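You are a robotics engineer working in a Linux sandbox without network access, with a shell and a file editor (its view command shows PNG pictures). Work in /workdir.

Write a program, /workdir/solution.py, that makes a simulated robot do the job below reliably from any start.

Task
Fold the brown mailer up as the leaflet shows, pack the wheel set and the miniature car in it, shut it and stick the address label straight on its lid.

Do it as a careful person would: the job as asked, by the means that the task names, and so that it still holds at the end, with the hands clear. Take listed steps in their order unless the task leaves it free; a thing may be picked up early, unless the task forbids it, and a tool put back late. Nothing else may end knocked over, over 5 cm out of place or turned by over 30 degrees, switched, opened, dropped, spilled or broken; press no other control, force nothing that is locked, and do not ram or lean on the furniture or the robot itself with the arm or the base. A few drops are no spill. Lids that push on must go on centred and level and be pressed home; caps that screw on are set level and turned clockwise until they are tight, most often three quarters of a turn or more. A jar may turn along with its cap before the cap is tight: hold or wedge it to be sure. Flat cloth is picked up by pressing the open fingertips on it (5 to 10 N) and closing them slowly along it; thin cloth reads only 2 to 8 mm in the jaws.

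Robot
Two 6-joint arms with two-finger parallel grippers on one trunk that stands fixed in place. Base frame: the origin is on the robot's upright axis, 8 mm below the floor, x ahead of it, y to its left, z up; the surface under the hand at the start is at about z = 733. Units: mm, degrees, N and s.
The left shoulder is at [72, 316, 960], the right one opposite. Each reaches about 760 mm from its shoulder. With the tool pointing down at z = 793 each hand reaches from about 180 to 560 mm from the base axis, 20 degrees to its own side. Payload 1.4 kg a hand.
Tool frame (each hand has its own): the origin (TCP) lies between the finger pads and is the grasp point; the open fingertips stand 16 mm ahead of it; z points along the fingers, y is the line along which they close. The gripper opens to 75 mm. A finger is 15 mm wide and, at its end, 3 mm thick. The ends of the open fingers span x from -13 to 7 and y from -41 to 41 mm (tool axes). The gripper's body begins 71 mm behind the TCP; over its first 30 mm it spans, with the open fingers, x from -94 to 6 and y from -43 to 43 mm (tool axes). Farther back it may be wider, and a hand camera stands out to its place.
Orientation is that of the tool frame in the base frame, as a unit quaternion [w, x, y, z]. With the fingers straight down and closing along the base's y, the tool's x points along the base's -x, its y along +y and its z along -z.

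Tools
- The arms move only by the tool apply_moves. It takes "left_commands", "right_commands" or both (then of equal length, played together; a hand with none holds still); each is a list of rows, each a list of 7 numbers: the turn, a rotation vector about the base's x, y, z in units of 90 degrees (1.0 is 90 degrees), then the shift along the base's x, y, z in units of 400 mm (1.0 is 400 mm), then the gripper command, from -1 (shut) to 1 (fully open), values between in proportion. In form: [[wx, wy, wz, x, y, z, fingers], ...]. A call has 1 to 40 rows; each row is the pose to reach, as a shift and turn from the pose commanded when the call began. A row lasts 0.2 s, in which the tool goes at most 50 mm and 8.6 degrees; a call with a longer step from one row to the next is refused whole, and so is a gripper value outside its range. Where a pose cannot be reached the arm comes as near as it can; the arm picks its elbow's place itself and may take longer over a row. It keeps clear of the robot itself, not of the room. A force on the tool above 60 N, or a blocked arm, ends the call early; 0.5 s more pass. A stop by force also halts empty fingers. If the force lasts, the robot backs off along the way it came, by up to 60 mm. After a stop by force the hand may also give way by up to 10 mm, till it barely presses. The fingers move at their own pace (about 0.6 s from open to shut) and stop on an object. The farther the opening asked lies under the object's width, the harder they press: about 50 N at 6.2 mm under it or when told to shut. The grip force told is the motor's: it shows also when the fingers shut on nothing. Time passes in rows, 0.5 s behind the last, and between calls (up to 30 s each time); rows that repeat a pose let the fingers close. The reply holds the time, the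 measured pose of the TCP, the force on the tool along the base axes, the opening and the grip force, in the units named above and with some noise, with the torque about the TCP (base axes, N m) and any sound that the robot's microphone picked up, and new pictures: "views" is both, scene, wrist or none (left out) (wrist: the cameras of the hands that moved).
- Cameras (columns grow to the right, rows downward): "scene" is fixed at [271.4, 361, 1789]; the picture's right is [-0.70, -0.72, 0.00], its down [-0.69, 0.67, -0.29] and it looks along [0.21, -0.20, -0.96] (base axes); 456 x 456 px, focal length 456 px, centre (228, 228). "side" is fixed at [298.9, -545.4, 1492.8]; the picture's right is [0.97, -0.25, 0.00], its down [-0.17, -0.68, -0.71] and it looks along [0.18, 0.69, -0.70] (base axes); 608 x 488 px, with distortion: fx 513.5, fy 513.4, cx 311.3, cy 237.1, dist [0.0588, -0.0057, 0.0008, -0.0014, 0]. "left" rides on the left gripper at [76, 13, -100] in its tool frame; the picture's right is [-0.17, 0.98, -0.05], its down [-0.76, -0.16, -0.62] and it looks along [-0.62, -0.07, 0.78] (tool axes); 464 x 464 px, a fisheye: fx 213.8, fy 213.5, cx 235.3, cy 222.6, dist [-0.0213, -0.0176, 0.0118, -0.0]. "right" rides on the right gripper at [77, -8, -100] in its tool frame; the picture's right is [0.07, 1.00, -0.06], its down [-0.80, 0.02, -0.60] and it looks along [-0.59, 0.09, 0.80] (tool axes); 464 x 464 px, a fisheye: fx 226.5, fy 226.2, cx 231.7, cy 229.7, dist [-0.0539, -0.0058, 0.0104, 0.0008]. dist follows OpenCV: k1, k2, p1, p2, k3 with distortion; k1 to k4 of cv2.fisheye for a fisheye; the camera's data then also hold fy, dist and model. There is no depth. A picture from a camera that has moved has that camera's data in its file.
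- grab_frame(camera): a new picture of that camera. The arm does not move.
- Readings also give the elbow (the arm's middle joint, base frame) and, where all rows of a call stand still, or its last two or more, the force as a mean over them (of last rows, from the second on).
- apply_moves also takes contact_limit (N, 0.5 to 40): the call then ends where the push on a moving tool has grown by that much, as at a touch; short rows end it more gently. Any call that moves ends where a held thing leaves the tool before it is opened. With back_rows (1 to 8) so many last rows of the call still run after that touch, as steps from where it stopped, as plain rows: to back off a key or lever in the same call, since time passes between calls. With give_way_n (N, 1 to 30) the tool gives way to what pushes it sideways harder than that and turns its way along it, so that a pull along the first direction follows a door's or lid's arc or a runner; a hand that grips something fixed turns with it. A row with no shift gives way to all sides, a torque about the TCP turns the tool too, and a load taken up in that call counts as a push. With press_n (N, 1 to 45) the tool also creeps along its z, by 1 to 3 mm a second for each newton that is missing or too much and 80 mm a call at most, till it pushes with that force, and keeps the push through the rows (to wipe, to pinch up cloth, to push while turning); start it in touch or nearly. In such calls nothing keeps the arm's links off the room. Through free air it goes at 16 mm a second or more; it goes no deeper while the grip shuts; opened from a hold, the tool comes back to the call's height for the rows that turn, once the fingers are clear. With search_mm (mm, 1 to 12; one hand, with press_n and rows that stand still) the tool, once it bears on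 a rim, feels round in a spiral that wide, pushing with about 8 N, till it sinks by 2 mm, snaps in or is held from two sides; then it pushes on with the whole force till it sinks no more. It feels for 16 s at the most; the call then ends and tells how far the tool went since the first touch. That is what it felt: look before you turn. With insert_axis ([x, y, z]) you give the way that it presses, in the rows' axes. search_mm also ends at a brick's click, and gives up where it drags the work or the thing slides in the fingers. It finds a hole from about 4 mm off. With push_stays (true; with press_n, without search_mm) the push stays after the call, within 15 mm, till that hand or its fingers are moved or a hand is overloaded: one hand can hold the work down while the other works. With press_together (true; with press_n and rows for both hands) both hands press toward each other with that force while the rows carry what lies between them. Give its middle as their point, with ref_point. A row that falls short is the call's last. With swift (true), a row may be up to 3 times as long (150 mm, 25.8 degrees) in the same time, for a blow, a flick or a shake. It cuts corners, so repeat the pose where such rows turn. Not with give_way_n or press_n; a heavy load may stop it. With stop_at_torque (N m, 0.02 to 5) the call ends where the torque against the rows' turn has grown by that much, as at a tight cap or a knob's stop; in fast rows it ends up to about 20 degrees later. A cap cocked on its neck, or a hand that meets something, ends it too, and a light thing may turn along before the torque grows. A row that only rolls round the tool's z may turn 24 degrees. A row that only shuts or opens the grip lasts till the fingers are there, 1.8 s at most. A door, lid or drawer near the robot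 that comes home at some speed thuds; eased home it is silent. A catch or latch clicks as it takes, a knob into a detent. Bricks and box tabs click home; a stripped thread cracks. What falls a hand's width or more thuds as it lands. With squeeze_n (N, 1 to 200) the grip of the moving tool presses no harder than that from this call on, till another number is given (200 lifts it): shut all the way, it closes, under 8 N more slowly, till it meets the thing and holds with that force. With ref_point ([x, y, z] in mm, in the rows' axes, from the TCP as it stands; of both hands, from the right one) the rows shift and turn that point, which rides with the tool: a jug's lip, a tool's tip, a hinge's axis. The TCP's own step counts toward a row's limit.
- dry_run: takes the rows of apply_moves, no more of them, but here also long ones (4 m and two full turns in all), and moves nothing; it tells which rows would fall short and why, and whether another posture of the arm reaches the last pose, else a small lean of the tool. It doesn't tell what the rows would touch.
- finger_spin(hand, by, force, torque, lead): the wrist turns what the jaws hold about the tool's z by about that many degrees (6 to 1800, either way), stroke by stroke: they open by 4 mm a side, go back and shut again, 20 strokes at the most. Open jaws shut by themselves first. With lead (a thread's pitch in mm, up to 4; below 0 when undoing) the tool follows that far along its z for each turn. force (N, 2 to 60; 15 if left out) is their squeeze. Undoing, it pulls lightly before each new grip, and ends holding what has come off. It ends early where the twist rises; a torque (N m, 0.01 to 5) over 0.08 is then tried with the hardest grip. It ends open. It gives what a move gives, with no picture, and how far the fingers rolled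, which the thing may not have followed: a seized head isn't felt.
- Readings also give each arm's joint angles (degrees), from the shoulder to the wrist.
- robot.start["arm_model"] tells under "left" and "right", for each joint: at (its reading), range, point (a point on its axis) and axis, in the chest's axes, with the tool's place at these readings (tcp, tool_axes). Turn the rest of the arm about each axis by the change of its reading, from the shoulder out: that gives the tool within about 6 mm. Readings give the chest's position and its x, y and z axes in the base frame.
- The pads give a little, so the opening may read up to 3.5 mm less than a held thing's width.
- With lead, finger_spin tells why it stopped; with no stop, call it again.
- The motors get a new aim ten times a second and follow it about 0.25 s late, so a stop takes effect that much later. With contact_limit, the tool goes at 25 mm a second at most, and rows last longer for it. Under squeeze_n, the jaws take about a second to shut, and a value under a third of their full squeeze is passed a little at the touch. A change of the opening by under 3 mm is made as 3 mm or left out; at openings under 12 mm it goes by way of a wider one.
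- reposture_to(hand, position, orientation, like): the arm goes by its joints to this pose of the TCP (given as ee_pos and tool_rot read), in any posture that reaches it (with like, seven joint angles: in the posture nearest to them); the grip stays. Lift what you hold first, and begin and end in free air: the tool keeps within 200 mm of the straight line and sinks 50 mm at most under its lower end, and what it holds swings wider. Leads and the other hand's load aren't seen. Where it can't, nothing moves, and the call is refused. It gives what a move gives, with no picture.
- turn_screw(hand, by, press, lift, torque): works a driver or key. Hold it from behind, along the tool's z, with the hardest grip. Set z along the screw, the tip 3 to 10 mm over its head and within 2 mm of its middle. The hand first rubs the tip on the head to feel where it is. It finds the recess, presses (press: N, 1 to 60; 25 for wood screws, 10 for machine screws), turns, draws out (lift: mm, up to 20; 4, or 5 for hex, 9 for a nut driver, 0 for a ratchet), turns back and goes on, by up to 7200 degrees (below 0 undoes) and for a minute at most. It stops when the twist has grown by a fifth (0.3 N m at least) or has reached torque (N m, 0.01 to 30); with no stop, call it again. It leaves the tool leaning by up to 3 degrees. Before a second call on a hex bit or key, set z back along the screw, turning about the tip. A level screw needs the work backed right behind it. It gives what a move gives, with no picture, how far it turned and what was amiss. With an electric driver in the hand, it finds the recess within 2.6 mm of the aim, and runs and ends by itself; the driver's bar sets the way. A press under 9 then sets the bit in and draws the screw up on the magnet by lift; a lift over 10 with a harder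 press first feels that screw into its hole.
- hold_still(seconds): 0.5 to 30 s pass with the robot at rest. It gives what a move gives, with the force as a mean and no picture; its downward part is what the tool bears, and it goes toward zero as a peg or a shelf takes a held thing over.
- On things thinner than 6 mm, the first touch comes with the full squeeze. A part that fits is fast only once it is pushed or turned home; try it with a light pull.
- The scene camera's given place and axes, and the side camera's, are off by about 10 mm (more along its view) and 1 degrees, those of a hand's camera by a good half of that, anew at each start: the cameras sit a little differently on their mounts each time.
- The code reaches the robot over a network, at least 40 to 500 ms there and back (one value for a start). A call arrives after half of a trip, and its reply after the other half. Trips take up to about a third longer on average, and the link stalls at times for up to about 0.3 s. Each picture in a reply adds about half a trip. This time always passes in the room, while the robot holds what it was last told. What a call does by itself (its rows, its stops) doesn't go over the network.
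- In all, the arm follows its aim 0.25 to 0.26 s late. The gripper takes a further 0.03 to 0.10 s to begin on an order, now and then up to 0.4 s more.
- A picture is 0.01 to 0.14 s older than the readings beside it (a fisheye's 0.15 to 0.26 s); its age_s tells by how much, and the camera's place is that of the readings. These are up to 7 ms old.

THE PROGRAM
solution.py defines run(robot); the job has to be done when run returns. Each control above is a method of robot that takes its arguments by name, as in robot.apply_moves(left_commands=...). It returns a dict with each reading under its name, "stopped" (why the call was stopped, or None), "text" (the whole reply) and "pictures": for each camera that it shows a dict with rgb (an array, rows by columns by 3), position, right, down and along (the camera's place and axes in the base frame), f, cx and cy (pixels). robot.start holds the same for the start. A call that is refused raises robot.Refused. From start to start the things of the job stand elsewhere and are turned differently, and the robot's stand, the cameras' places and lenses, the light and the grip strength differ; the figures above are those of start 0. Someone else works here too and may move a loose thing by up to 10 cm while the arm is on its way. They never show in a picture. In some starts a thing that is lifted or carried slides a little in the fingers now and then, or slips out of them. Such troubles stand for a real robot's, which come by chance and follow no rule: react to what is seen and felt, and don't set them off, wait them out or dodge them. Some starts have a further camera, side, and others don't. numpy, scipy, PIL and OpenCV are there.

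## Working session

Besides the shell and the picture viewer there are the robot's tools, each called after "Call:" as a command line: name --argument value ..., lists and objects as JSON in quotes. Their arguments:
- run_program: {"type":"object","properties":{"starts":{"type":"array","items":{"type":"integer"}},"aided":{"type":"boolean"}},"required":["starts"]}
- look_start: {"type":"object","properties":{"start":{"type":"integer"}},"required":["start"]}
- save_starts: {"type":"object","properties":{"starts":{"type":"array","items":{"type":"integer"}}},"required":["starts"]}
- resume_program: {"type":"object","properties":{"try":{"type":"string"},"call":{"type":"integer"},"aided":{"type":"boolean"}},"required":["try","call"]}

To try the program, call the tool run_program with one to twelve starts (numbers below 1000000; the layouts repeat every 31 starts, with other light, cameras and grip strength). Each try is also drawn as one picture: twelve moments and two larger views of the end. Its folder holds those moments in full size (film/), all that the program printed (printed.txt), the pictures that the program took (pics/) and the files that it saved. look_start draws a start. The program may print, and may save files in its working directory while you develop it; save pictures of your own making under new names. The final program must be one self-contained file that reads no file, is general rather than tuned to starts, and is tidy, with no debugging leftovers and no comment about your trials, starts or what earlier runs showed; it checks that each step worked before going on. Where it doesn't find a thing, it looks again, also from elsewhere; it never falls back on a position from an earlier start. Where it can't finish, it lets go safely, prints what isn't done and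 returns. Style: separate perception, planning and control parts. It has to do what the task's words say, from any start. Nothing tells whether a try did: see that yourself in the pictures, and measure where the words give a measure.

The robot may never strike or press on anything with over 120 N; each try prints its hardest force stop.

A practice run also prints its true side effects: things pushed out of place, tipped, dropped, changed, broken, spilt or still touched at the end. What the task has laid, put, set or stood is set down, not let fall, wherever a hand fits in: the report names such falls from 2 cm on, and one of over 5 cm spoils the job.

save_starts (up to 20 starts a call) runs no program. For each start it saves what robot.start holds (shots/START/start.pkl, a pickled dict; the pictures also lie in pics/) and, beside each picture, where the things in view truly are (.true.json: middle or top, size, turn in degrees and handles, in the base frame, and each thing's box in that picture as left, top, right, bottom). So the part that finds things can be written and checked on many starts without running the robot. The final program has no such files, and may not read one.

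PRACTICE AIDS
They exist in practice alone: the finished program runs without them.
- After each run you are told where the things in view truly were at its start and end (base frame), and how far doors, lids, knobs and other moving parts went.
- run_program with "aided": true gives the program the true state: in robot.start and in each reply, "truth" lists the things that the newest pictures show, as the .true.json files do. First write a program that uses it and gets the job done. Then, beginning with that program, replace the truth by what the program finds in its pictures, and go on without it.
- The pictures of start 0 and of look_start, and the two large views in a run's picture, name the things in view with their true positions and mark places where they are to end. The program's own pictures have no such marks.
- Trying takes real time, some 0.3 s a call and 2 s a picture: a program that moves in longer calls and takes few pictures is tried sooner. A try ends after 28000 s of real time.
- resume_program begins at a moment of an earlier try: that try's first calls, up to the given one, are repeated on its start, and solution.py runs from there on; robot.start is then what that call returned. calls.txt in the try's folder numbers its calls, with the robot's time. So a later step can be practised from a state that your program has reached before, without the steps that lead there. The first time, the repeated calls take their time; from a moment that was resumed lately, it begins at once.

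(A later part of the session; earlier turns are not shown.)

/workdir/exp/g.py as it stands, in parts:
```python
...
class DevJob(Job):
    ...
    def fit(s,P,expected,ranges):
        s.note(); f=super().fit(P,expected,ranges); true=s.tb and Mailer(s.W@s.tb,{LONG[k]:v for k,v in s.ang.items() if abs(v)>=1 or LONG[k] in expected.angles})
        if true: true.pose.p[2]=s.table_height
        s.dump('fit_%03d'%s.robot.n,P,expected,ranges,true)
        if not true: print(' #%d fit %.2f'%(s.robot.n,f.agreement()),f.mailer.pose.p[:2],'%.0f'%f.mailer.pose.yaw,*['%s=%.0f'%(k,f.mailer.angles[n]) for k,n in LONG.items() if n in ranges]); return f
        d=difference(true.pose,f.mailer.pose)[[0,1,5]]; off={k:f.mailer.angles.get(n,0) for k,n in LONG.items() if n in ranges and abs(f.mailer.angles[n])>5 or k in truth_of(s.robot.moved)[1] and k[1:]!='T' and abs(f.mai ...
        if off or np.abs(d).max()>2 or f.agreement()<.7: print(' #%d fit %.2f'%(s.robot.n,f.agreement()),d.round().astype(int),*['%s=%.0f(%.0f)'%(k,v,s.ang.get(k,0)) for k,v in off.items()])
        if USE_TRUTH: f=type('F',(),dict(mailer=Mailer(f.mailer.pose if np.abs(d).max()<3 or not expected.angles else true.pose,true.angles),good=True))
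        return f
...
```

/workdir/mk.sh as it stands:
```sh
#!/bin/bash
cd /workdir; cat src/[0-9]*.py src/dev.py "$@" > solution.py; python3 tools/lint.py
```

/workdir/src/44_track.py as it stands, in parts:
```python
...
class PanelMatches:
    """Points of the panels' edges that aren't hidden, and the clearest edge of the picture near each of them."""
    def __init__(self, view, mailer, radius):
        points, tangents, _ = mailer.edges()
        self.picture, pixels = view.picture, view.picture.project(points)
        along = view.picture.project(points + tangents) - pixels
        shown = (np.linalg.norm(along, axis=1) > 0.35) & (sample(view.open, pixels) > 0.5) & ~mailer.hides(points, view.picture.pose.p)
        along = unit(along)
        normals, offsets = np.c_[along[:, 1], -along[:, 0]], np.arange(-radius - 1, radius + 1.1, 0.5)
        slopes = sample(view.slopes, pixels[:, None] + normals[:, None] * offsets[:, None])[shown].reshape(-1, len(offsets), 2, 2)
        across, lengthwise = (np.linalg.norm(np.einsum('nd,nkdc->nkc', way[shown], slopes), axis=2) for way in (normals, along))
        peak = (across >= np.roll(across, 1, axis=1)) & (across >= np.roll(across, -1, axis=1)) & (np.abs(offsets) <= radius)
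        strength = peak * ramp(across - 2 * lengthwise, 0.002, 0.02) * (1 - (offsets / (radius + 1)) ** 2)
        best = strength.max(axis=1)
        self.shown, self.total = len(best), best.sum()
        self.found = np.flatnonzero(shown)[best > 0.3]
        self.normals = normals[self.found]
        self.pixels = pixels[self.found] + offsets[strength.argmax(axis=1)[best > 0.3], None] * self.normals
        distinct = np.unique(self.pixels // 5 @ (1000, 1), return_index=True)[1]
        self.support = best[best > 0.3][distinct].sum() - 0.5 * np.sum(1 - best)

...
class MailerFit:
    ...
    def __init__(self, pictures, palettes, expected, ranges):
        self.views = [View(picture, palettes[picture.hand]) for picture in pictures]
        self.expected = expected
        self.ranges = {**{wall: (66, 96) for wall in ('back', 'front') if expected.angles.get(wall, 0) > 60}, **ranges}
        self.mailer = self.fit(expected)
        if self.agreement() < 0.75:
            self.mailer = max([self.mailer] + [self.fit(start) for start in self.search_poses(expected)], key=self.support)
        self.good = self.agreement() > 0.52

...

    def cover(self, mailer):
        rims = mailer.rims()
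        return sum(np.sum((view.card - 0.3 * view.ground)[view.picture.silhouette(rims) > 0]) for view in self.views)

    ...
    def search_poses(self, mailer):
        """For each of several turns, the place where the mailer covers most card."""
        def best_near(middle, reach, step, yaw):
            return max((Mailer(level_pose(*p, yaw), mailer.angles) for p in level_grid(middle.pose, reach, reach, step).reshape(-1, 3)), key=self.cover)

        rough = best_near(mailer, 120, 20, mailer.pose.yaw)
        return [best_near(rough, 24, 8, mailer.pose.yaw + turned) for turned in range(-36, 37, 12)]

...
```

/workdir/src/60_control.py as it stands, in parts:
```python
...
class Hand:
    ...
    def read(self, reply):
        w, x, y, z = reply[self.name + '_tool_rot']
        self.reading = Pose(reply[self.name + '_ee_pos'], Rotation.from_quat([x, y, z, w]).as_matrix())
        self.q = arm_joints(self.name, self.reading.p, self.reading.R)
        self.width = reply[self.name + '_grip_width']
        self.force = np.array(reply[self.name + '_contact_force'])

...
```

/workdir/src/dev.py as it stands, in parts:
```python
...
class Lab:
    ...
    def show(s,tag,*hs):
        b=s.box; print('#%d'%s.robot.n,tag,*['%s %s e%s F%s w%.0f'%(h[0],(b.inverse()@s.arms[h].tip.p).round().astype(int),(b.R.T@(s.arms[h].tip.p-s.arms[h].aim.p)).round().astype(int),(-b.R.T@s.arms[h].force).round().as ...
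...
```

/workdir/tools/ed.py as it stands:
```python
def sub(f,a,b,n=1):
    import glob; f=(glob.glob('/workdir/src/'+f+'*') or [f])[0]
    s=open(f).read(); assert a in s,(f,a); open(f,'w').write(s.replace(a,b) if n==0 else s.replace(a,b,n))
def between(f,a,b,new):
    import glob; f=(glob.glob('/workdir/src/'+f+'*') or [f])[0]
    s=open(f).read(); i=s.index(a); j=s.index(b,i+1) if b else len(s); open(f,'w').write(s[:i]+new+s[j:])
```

```bash
cd /workdir && cat > /tmp/p.py <<'E'
exec(open('/workdir/tools/ed.py').read())
sub('44_',"        self.shown, self.total = len(best), best.sum()\n        self.found = np","        self.shown, self.found = len(best), np")
between('44_',"        if self.agreement() < 0.75","    def cover",'''        if self.agreement() < 0.6:
            self.mailer = max([self.mailer] + [self.fit(start) for start in self.search_poses(expected)], key=self.support)
        self.good = self.agreement() > 0.5

    def agreement(self):
        """The share of the model's edges that the pictures show."""
        matches = [PanelMatches(view, self.mailer, 2) for view in self.views]
        return sum(len(match.found) for match in matches) / max(sum(match.shown for match in matches), 200)

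''')
E
python3 /tmp/p.py; sed -i 's/f.agreement()<.7/f.agreement()<.6/' exp/g.py; ./mk.sh exp/g.py
```

```text
(no output)
```

Call:
run_program --starts '[0,16,1,2,13,21]' --aided true

```text
start 0: the program ran to its end; ended at 754 s after 305 calls; force stops 0; side effects: swap box left side is still touched; swap box left inner is still touched; swap box left roll is still touched; picture: runs/077_start0/film.png
truly, at the start (base frame, mm): brown mailer middle [445.0, 130.0, 734.0], turned 115.0 degrees; wheel set middle [459.0, 433.0, 742.0], turned 173.0 degrees; brown mailer inside top [441.0, 128.0, 736.0], turned 115.0 degrees; miniature car middle [298.0, 484.0, 743.0], turned -175.0 degrees; address label middle [509.0, -213.0, 808.0], turned -112.0 degrees; brown mailer tuck flap middle [220.0, 25.0, 734.0], turned to -0.0 degrees (shut 90.0, open 0.0); brown mailer left lid wing middle [334.0, -32.0, 734.0], turned to 0.0 degrees (shut 90.0, open 0.0); brown mailer lid middle [292.0, 59.0, 734.0], turned to -0.0 degrees (shut 90.0, open 0.0); brown mailer back wall middle [368.0, 94.0, 734.0], turned to -0.0 degrees (shut 90.0, open 0.0); brown mailer left back ear middle [415.0, -4.0, 734.0], turned to 0.0 degrees (shut 90.0, open 0.0); brown mailer right lid wing middle [250.0, 150.0, 734.0], turned to 0.0 degrees (shut 90.0, open 0.0); brown mailer right back ear middle [323.0, 193.0, 734.0], turned to 0.0 degrees (shut 90.0, open 0.0); brown mailer left outer wall middle [495.0, 21.0, 734.0], turned to -0.0 degrees (shut 90.0, open 0.0); brown mailer left wall top middle [510.0, -10.0, 734.0], turned to 0.0 degrees (shut 90.0, open 0.0); brown mailer left inner wall middle [525.0, -41.0, 734.0], turned to 0.0 degrees (shut 90.0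, open 0.0); brown mailer right outer wall middle [394.0, 239.0, 734.0], turned to -0.0 degrees (shut 90.0, open 0.0)
truly, at the end (base frame, mm): brown mailer middle [403.0, 111.0, 738.0], turned -89.0 degrees; wheel set middle [546.0, 423.0, 742.0], turned -164.0 degrees; brown mailer inside top [407.0, 111.0, 739.0], turned -89.0 degrees; miniature car middle [527.0, 544.0, 743.0], turned -145.0 degrees; address label middle [509.0, -213.0, 808.0], turned -112.0 degrees; brown mailer left back ear middle [433.0, 198.0, 765.0], turned to 89.5 degrees (shut 90.0, open 0.0); brown mailer left outer wall middle [401.0, 201.0, 766.0], turned to 90.0 degrees (shut 90.0, open 0.0); brown mailer left inner wall middle [401.0, 194.0, 766.0], turned to 88.1 degrees (shut 90.0, open 0.0); brown mailer left wall top middle [401.0, 198.0, 797.0], turned to 92.4 degrees (shut 90.0, open 0.0); brown mailer left front ear middle [370.0, 197.0, 765.0], turned to 89.5 degrees (shut 90.0, open 0.0); brown mailer back wall middle [458.0, 113.0, 769.0], turned to 87.7 degrees (shut 90.0, open 0.0); brown mailer left lid wing middle [459.0, 217.0, 848.0], turned to 0.1 degrees (shut 90.0, open 0.0); brown mailer front wall middle [348.0, 111.0, 769.0], turned to 87.6 degrees (shut 90.0, open 0.0); brown mailer lid middle [461.0, 117.0, 852.0], turned to -0.2 degrees (shut 90.0, open 0.0); brown mailer tuck flap middle [472.0, 120.0, 931.0], turned to -15.6 degrees (shut 90.0, open 0.0); brown mailer right back ear middle [466.0, 6.0, 772.0], turned to -16.4 degrees (shut 90.0, open 0.0)
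truly, parts that move: brown mailer tuck flap turns from 90 (shut) to 0 (open) degrees: -0 at the start, -57.1 to 44 on the way, -15.6 at the end; brown mailer left lid wing turns from 90 (shut) to 0 (open) degrees: 0 at the start, 0 to 0.1 on the way, 0.1 at the end; brown mailer lid turns from 90 (shut) to 0 (open) degrees: -0 at the start, -1.1 to 3.9 on the way, -0.2 at the end; brown mailer back wall turns from 90 (shut) to 0 (open) degrees: -0 at the start, -0 to 149.3 on the way, 87.7 at the end; brown mailer left back ear turns from 90 (shut) to 0 (open) degrees: 0 at the start, -37.4 to 165.6 on the way, 89.5 at the end; brown mailer right lid wing turns from 90 (shut) to 0 (open) degrees: 0 at the start, 0 to 0.1 on the way, 0.1 at the end; brown mailer right back ear turns from 90 (shut) to 0 (open) degrees: 0 at the start, -37.4 to 0.1 on the way, -16.4 at the end; brown mailer left outer wall turns from 90 (shut) to 0 (open) degrees: -0 at the start, -0.1 to 90.9 on the way, 90 at the end

start 16: the program ran to its end; ended at 1235 s after 463 calls; force stops 0; side effects: none; picture: runs/077_start16/film.png
truly, at the start (base frame, mm): brown mailer middle [341.0, -96.0, 727.0], turned -107.0 degrees; wheel set middle [421.0, 283.0, 734.0], turned -32.0 degrees; brown mailer inside top [345.0, -97.0, 728.0], turned -107.0 degrees; miniature car middle [472.0, 126.0, 736.0], turned -130.0 degrees; address label middle [402.0, -372.0, 800.0], turned -72.0 degrees; brown mailer right outer wall middle [306.0, -211.0, 727.0], turned to -0.0 degrees (shut 90.0, open 0.0); brown mailer right wall top middle [296.0, -244.0, 727.0], turned to 0.0 degrees (shut 90.0, open 0.0); brown mailer right back ear middle [390.0, -224.0, 727.0], turned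 to 0.0 degrees (shut 90.0, open 0.0); brown mailer right inner wall middle [286.0, -277.0, 727.0], turned to 0.0 degrees (shut 90.0, open 0.0); brown mailer left front ear middle [292.0, 32.0, 727.0], turned to -0.0 degrees (shut 90.0, open 0.0); brown mailer left inner wall middle [395.0, 85.0, 727.0], turned to 0.0 degrees (shut 90.0, open 0.0); brown mailer left wall top middle [385.0, 53.0, 727.0], turned to 0.0 degrees (shut 90.0, open 0.0); brown mailer left outer wall middle [375.0, 19.0, 727.0], turned to -0.0 degrees (shut 90.0, open 0.0); brown mailer right front ear middle [230.0, -176.0, 727.0], turned to -0.0 degrees (shut 90.0, open 0.0); brown mailer back wall middle [422.0, -120.0, 727.0], turned to -0.0 degrees (shut 90.0, open 0.0); label feeder middle [443.0, -358.0, 763.0], turned -72.0 degrees
truly, at the end (base frame, mm): brown mailer middle [443.0, -117.0, 727.0], turned -93.0 degrees; wheel set middle [435.0, -139.0, 737.0], turned -7.0 degrees; brown mailer inside top [447.0, -117.0, 728.0], turned -93.0 degrees; miniature car middle [433.0, -58.0, 739.0], turned 176.0 degrees; address label middle [402.0, -372.0, 800.0], turned -72.0 degrees; brown mailer left lid wing middle [475.0, -43.0, 841.0], turned to 93.8 degrees (shut 90.0, open 0.0); brown mailer left wall top middle [447.0, -32.0, 791.0], turned to 77.2 degrees (shut 90.0, open 0.0); brown mailer tuck flap middle [466.0, -118.0, 901.0], turned to 72.8 degrees (shut 90.0, open 0.0); brown mailer left front ear middle [417.0, -31.0, 757.0], turned to 90.0 degrees (shut 90.0, open 0.0); brown mailer left outer wall middle [447.0, -29.0, 758.0], turned to 89.7 degrees (shut 90.0, open 0.0); brown mailer left inner wall middle [447.0, -36.0, 760.0], turned to 102.0 degrees (shut 90.0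, open 0.0); brown mailer front wall middle [390.0, -114.0, 758.0], turned to 90.6 degrees (shut 90.0, open 0.0); brown mailer left back ear middle [476.0, -34.0, 757.0], turned to 89.8 degrees (shut 90.0, open 0.0); brown mailer lid middle [494.0, -120.0, 842.0], turned to 0.5 degrees (shut 90.0, open 0.0); brown mailer right lid wing middle [467.0, -193.0, 841.0], turned to 94.9 degrees (shut 90.0, open 0.0); brown mailer back wall middle [496.0, -120.0, 758.0], turned to 90.7 degrees (shut 90.0, open 0.0)
truly, parts that move: brown mailer right outer wall turns from 90 (shut) to 0 (open) degrees: -0 at the start, -0.1 to 90.5 on the way, 89.6 at the end; brown mailer right wall top turns from 90 (shut) to 0 (open) degrees: 0 at the start, 0 to 84.3 on the way, 82.9 at the end; brown mailer right back ear turns from 90 (shut) to 0 (open) degrees: 0 at the start, -54.2 to 172 on the way, 89.5 at the end; brown mailer right inner wall turns from 90 (shut) to 0 (open) degrees: 0 at the start, 0 to 137.3 on the way, 96.4 at the end; brown mailer left front ear turns from 90 (shut) to 0 (open) degrees: -0 at the start, -35.9 to 171.9 on the way, 90 at the end; brown mailer left inner wall turns from 90 (shut) to 0 (open) degrees: 0 at the start, 0 to 133.4 on the way, 102 at the end; brown mailer left wall top turns from 90 (shut) to 0 (open) degrees: 0 at the start, 0 to 80.6 on the way, 77.2 at the end; brown mailer left outer wall turns from 90 (shut) to 0 (open) degrees: -0 at the start, -0.1 to 90.8 on the way, 89.7 at the end

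start 1: the program ran to its end; ended at 420 s after 188 calls; force stops 0; side effects: none; picture: runs/077_start1/film.png
truly, at the start (base frame, mm): brown mailer middle [363.0, 183.0, 727.0], turned 138.0 degrees; wheel set middle [241.0, 414.0, 734.0], turned 87.0 degrees; brown mailer inside top [360.0, 180.0, 729.0], turned 138.0 degrees; miniature car middle [379.0, 397.0, 735.0], turned -36.0 degrees; address label middle [514.0, -137.0, 801.0], turned -84.0 degrees; brown mailer lid middle [249.0, 59.0, 727.0], turned to -0.0 degrees (shut 90.0, open 0.0); brown mailer back wall middle [305.0, 121.0, 727.0], turned to -0.0 degrees (shut 90.0, open 0.0); brown mailer tuck flap middle [195.0, 0.0, 727.0], turned to -0.0 degrees (shut 90.0, open 0.0); brown mailer left lid wing middle [323.0, -9.0, 727.0], turned to 0.0 degrees (shut 90.0, open 0.0); brown mailer right lid wing middle [175.0, 127.0, 727.0], turned to 0.0 degrees (shut 90.0, open 0.0); brown mailer right front ear middle [339.0, 318.0, 727.0], turned to -0.0 degrees (shut 90.0, open 0.0); brown mailer left back ear middle [386.0, 49.0, 727.0], turned to 0.0 degrees (shut 90.0, open 0.0); brown mailer right back ear middle [226.0, 195.0, 727.0], turned to 0.0 degrees (shut 90.0, open 0.0); brown mailer right outer wall middle [274.0, 264.0, 727.0], turned to -0.0 degrees (shut 90.0, open 0.0); brown mailer right wall top middle [248.0, 288.0, 727.0], turned to 0.0 degrees (shut 90.0, open 0.0); brown mailer right inner wall middle [223.0, 311.0, 727.0], turned to 0.0 degrees (shut 90.0, open 0.0)
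truly, at the end (base frame, mm): brown mailer middle [368.0, 166.0, 727.0], turned 14.0 degrees; wheel set middle [464.0, 503.0, 734.0], turned 23.0 degrees; brown mailer inside top [367.0, 169.0, 729.0], turned 14.0 degrees; miniature car middle [220.0, 534.0, 735.0], turned 12.0 degrees; address label middle [514.0, -137.0, 801.0], turned -84.0 degrees; brown mailer tuck flap middle [306.0, 406.0, 728.0], turned to 1.3 degrees (shut 90.0, open 0.0); brown mailer left lid wing middle [229.0, 304.0, 727.0], turned to 0.1 degrees (shut 90.0, open 0.0); brown mailer lid middle [326.0, 329.0, 727.0], turned to 0.0 degrees (shut 90.0, open 0.0); lemon jelly jar middle [389.0, -557.0, 758.0], turned -49.0 degrees; brown mailer right lid wing middle [423.0, 354.0, 727.0], turned to 0.0 degrees (shut 90.0, open 0.0); brown mailer left back ear middle [242.0, 219.0, 727.0], turned to 0.0 degrees (shut 90.0, open 0.0); brown mailer back wall middle [346.0, 248.0, 727.0], turned to -0.0 degrees (shut 90.0, open 0.0); cherry jelly jar middle [404.0, -641.0, 758.0], turned -83.0 degrees; grape jelly jar middle [478.0, -542.0, 758.0], turned -100.0 degrees; brown mailer right back ear middle [452.0, 274.0, 727.0], turned to 0.6 degrees (shut 90.0, open 0.0); mint jelly jar middle [492.0, -626.0, 758.0], turned -32.0 degrees
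truly, parts that move: brown mailer lid turns from 90 (shut) to 0 (open) degrees: -0 at the start, -0 to -0 on the way, 0 at the end; brown mailer back wall turns from 90 (shut) to 0 (open) degrees: -0 at the start, -0 to -0 on the way, -0 at the end; brown mailer tuck flap turns from 90 (shut) to 0 (open) degrees: -0 at the start, -0 to 1.8 on the way, 1.3 at the end; brown mailer left lid wing turns from 90 (shut) to 0 (open) degrees: 0 at the start, 0 to 0.1 on the way, 0.1 at the end; brown mailer right lid wing turns from 90 (shut) to 0 (open) degrees: 0 at the start, 0 to 0 on the way, 0 at the end; brown mailer right front ear turns from 90 (shut) to 0 (open) degrees: -0 at the start, -0 to 0.4 on the way, 0.1 at the end; brown mailer left back ear turns from 90 (shut) to 0 (open) degrees: 0 at the start, 0 to 0.2 on the way, 0 at the end; brown mailer right back ear turns from 90 (shut) to 0 (open) degrees: 0 at the start, 0 to 0.8 on the way, 0.6 at the end

start 2: the program ran to its end; ended at 340 s after 117 calls; force stops 0; side effects: none; picture: runs/077_start2/film.png
truly, at the start (base frame, mm): brown mailer middle [394.0, 108.0, 736.0], turned -122.0 degrees; wheel set middle [490.0, 399.0, 744.0], turned -89.0 degrees; brown mailer inside top [397.0, 106.0, 737.0], turned -122.0 degrees; miniature car middle [362.0, 407.0, 744.0], turned 138.0 degrees; address label middle [482.0, -283.0, 809.0], turned -48.0 degrees; brown mailer right inner wall middle [293.0, -52.0, 736.0], turned to 0.0 degrees (shut 90.0, open 0.0); brown mailer right wall top middle [312.0, -23.0, 736.0], turned to 0.0 degrees (shut 90.0, open 0.0); brown mailer right outer wall middle [330.0, 6.0, 736.0], turned to -0.0 degrees (shut 90.0, open 0.0);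 brown mailer right front ear middle [265.0, 60.0, 736.0], turned to -0.0 degrees (shut 90.0, open 0.0); brown mailer right back ear middle [407.0, -29.0, 736.0], turned to 0.0 degrees (shut 90.0, open 0.0); brown mailer left front ear middle [381.0, 244.0, 736.0], turned to -0.0 degrees (shut 90.0, open 0.0); brown mailer front wall middle [322.0, 153.0, 736.0], turned to 0.0 degrees (shut 90.0, open 0.0); brown mailer right lid wing middle [483.0, -67.0, 736.0], turned to 0.0 degrees (shut 90.0, open 0.0); brown mailer back wall middle [466.0, 63.0, 736.0], turned to -0.0 degrees (shut 90.0, open 0.0); brown mailer left outer wall middle [458.0, 209.0, 736.0], turned to -0.0 degrees (shut 90.0, open 0.0); brown mailer left wall top middle [476.0, 239.0, 736.0], turned to 0.0 degrees (shut 90.0, open 0.0)
truly, at the end (base frame, mm): brown mailer middle [417.0, 106.0, 736.0], turned 5.0 degrees; wheel set middle [540.0, 453.0, 744.0], turned 18.0 degrees; brown mailer inside top [417.0, 110.0, 737.0], turned 5.0 degrees; miniature car middle [461.0, 530.0, 744.0], turned -150.0 degrees; address label middle [482.0, -283.0, 809.0], turned -48.0 degrees; brown mailer left lid wing middle [302.0, 264.0, 736.0], turned to 0.0 degrees (shut 90.0, open 0.0); brown mailer left front ear middle [317.0, 12.0, 736.0], turned to 0.0 degrees (shut 90.0, open 0.0); brown mailer left outer wall middle [298.0, 95.0, 736.0], turned to -0.0 degrees (shut 90.0, open 0.0); brown mailer lid middle [402.0, 274.0, 736.0], turned to 0.0 degrees (shut 90.0, open 0.0); brown mailer front wall middle [425.0, 22.0, 736.0], turned to 0.0 degrees (shut 90.0, open 0.0); brown mailer left wall top middle [263.0, 91.0, 736.0], turned to 0.1 degrees (shut 90.0, open 0.0); brown mailer left back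 ear middle [301.0, 179.0, 736.0], turned to 0.0 degrees (shut 90.0, open 0.0); brown mailer back wall middle [409.0, 191.0, 736.0], turned to -0.0 degrees (shut 90.0, open 0.0); brown mailer tuck flap middle [394.0, 353.0, 736.0], turned to 0.0 degrees (shut 90.0, open 0.0); brown mailer left inner wall middle [229.0, 88.0, 736.0], turned to 0.0 degrees (shut 90.0, open 0.0); brown mailer right lid wing middle [501.0, 283.0, 736.0], turned to 0.0 degrees (shut 90.0, open 0.0)
truly, parts that move: brown mailer right inner wall turns from 90 (shut) to 0 (open) degrees: 0 at the start, 0 to 0 on the way, 0 at the end; brown mailer right wall top turns from 90 (shut) to 0 (open) degrees: 0 at the start, 0 to 0.1 on the way, 0.1 at the end; brown mailer right outer wall turns from 90 (shut) to 0 (open) degrees: -0 at the start, -0 to -0 on the way, 0 at the end; brown mailer right front ear turns from 90 (shut) to 0 (open) degrees: -0 at the start, -0 to -0 on the way, -0 at the end; brown mailer right back ear turns from 90 (shut) to 0 (open) degrees: 0 at the start, 0 to 0.4 on the way, 0.4 at the end; brown mailer left front ear turns from 90 (shut) to 0 (open) degrees: -0 at the start, -0 to -0 on the way, 0 at the end; brown mailer front wall turns from 90 (shut) to 0 (open) degrees: 0 at the start, 0 to 0 on the way, 0 at the end; brown mailer right lid wing turns from 90 (shut) to 0 (open) degrees: 0 at the start, 0 to 0 on the way, 0 at the end

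start 13: the program ran to its end; ended at 407 s after 141 calls; force stops 0; side effects: none; picture: runs/077_start13/film.png
truly, at the start (base frame, mm): brown mailer middle [559.0, 182.0, 733.0], turned 76.0 degrees; wheel set middle [706.0, 406.0, 740.0], turned -8.0 degrees; brown mailer inside top [555.0, 183.0, 734.0], turned 76.0 degrees; miniature car middle [394.0, 456.0, 740.0], turned 45.0 degrees; address label middle [549.0, -189.0, 806.0], turned -86.0 degrees; brown mailer tuck flap middle [318.0, 241.0, 733.0], turned to -0.0 degrees (shut 90.0, open 0.0); brown mailer lid middle [395.0, 222.0, 733.0], turned to -0.0 degrees (shut 90.0, open 0.0); brown mailer right lid wing middle [419.0, 319.0, 733.0], turned to 0.0 degrees (shut 90.0, open 0.0); brown mailer left lid wing middle [371.0, 125.0, 733.0], turned to 0.0 degrees (shut 90.0, open 0.0); brown mailer back wall middle [476.0, 202.0, 733.0], turned to -0.0 degrees (shut 90.0, open 0.0); brown mailer right back ear middle [503.0, 307.0, 733.0], turned to 0.0 degrees (shut 90.0, open 0.0); brown mailer left back ear middle [452.0, 97.0, 733.0], turned to 0.0 degrees (shut 90.0, open 0.0); brown mailer left inner wall middle [514.0, -2.0, 733.0], turned to 0.0 degrees (shut 90.0, open 0.0); brown mailer left wall top middle [522.0, 32.0, 733.0], turned to 0.0 degrees (shut 90.0, open 0.0); brown mailer left outer wall middle [531.0, 66.0, 733.0], turned to -0.0 degrees (shut 90.0, open 0.0); brown mailer right outer wall middle [587.0, 299.0, 733.0], turned to -0.0 degrees (shut 90.0, open 0.0)
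truly, at the end (base frame, mm): brown mailer middle [447.0, 130.0, 733.0], turned 9.0 degrees; wheel set middle [637.0, 482.0, 740.0], turned 17.0 degrees; brown mailer inside top [446.0, 134.0, 734.0], turned 9.0 degrees; miniature car middle [514.0, 519.0, 740.0], turned 24.0 degrees; address label middle [549.0, -189.0, 806.0], turned -86.0 degrees; brown mailer left front ear middle [352.0, 31.0, 733.0], turned to 0.3 degrees (shut 90.0, open 0.0); brown mailer lid middle [421.0, 296.0, 733.0], turned to 0.0 degrees (shut 90.0, open 0.0); brown mailer left lid wing middle [322.0, 281.0, 733.0], turned to 0.0 degrees (shut 90.0, open 0.0); brown mailer left outer wall middle [328.0, 111.0, 733.0], turned to -0.0 degrees (shut 90.0, open 0.0); brown mailer front wall middle [460.0, 46.0, 733.0], turned to 0.0 degrees (shut 90.0, open 0.0); brown mailer left wall top middle [294.0, 106.0, 733.0], turned to 0.1 degrees (shut 90.0, open 0.0); brown mailer tuck flap middle [408.0, 375.0, 733.0], turned to 0.1 degrees (shut 90.0, open 0.0); brown mailer back wall middle [434.0, 214.0, 733.0], turned to -0.0 degrees (shut 90.0, open 0.0); brown mailer left back ear middle [327.0, 196.0, 733.0], turned to 0.0 degrees (shut 90.0, open 0.0); brown mailer left inner wall middle [260.0, 101.0, 733.0], turned to -0.0 degrees (shut 90.0, open 0.0); brown mailer right lid wing middle [520.0, 312.0, 733.0], turned to 0.0 degrees (shut 90.0, open 0.0)
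truly, parts that move: brown mailer tuck flap turns from 90 (shut) to 0 (open) degrees: -0 at the start, -0 to 0.1 on the way, 0.1 at the end; brown mailer lid turns from 90 (shut) to 0 (open) degrees: -0 at the start, -0.1 to 0.1 on the way, 0 at the end; brown mailer right lid wing turns from 90 (shut) to 0 (open) degrees: 0 at the start, 0 to 0.1 on the way, 0 at the end; brown mailer left lid wing turns from 90 (shut) to 0 (open) degrees: 0 at the start, 0 to 0 on the way, 0 at the end; brown mailer back wall turns from 90 (shut) to 0 (open) degrees: -0 at the start, -0 to -0 on the way, -0 at the end; brown mailer right back ear turns from 90 (shut) to 0 (open) degrees: 0 at the start, 0 to 0 on the way, 0 at the end; brown mailer left back ear turns from 90 (shut) to 0 (open) degrees: 0 at the start, 0 to 0 on the way, 0 at the end; brown mailer left inner wall turns from 90 (shut) to 0 (open) degrees: 0 at the start, 0 to 0 on the way, -0 at the end

start 21: the program ran to its end; ended at 1427 s after 590 calls; force stops 0; side effects: swap label is still touched; picture: runs/077_start21/film.png
truly, at the start (base frame, mm): brown mailer middle [554.0, 22.0, 735.0], turned 130.0 degrees; wheel set middle [403.0, 402.0, 742.0], turned 26.0 degrees; brown mailer inside top [551.0, 20.0, 737.0], turned 130.0 degrees; miniature car middle [516.0, 338.0, 744.0], turned -58.0 degrees; address label middle [417.0, -280.0, 809.0], turned -103.0 degrees; brown mailer right lid wing middle [360.0, -10.0, 735.0], turned to 0.0 degrees (shut 90.0, open 0.0); brown mailer tuck flap middle [364.0, -138.0, 735.0], turned to -0.0 degrees (shut 90.0, open 0.0); brown mailer lid middle [425.0, -87.0, 735.0], turned to -0.0 degrees (shut 90.0, open 0.0); brown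 mailer right inner wall middle [432.0, 167.0, 735.0], turned to 0.0 degrees (shut 90.0, open 0.0); brown mailer right back ear middle [420.0, 51.0, 735.0], turned to 0.0 degrees (shut 90.0, open 0.0); brown mailer right wall top middle [454.0, 140.0, 735.0], turned to 0.0 degrees (shut 90.0, open 0.0); brown mailer back wall middle [488.0, -33.0, 735.0], turned to -0.0 degrees (shut 90.0, open 0.0); brown mailer left lid wing middle [489.0, -163.0, 735.0], turned to 0.0 degrees (shut 90.0, open 0.0); brown mailer right outer wall middle [476.0, 114.0, 735.0], turned to -0.0 degrees (shut 90.0, open 0.0); label feeder middle [459.0, -289.0, 771.0], turned -103.0 degrees; brown mailer right front ear middle [547.0, 159.0, 735.0], turned to -0.0 degrees (shut 90.0, open 0.0)
truly, at the end (base frame, mm): brown mailer middle [399.0, 92.0, 735.0], turned -91.0 degrees; wheel set middle [399.0, 70.0, 745.0], turned -3.0 degrees; brown mailer inside top [403.0, 92.0, 737.0], turned -91.0 degrees; miniature car middle [396.0, 148.0, 747.0], turned 2.0 degrees; address label middle [412.0, -384.0, 949.0], turned 166.0 degrees; label feeder middle [459.0, -289.0, 771.0], turned -103.0 degrees; lemon jelly jar middle [360.0, -637.0, 766.0], turned -58.0 degrees; grape jelly jar middle [450.0, -636.0, 766.0], turned -109.0 degrees; peach jelly jar middle [606.0, -570.0, 766.0], turned -59.0 degrees; jelly jar lid middle [540.0, -655.0, 740.0], turned -89.0 degrees; cherry jelly jar middle [361.0, -722.0, 766.0], turned -92.0 degrees; mint jelly jar middle [451.0, -721.0, 766.0], turned -41.0 degrees; brown mailer left wall top middle [402.0, 177.0, 799.0], turned to 77.6 degrees (shut 90.0, open 0.0); brown mailer left front ear middle [371.0, 177.0, 766.0], turned to 89.7 degrees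 (shut 90.0, open 0.0); brown mailer left outer wall middle [402.0, 180.0, 767.0], turned to 89.7 degrees (shut 90.0, open 0.0); brown mailer right wall top middle [397.0, 6.0, 799.0], turned to 79.3 degrees (shut 90.0, open 0.0)
truly, parts that move: brown mailer right lid wing turns from 90 (shut) to 0 (open) degrees: 0 at the start, -1.4 to 161.5 on the way, 93.8 at the end; brown mailer tuck flap turns from 90 (shut) to 0 (open) degrees: -0 at the start, -54.7 to 129.4 on the way, 88.2 at the end; brown mailer lid turns from 90 (shut) to 0 (open) degrees: -0 at the start, -36.6 to 91.4 on the way, 91.4 at the end; brown mailer right inner wall turns from 90 (shut) to 0 (open) degrees: 0 at the start, 0 to 136.6 on the way, 100 at the end; brown mailer right back ear turns from 90 (shut) to 0 (open) degrees: 0 at the start, -44.9 to 171.8 on the way, 89.5 at the end; brown mailer right wall top turns from 90 (shut) to 0 (open) degrees: 0 at the start, 0 to 81.3 on the way, 79.3 at the end; brown mailer back wall turns from 90 (shut) to 0 (open) degrees: -0 at the start, -0 to 151.2 on the way, 91.2 at the end; brown mailer left lid wing turns from 90 (shut) to 0 (open) degrees: 0 at the start, -11.7 to 160.6 on the way, 93.2 at the end
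```

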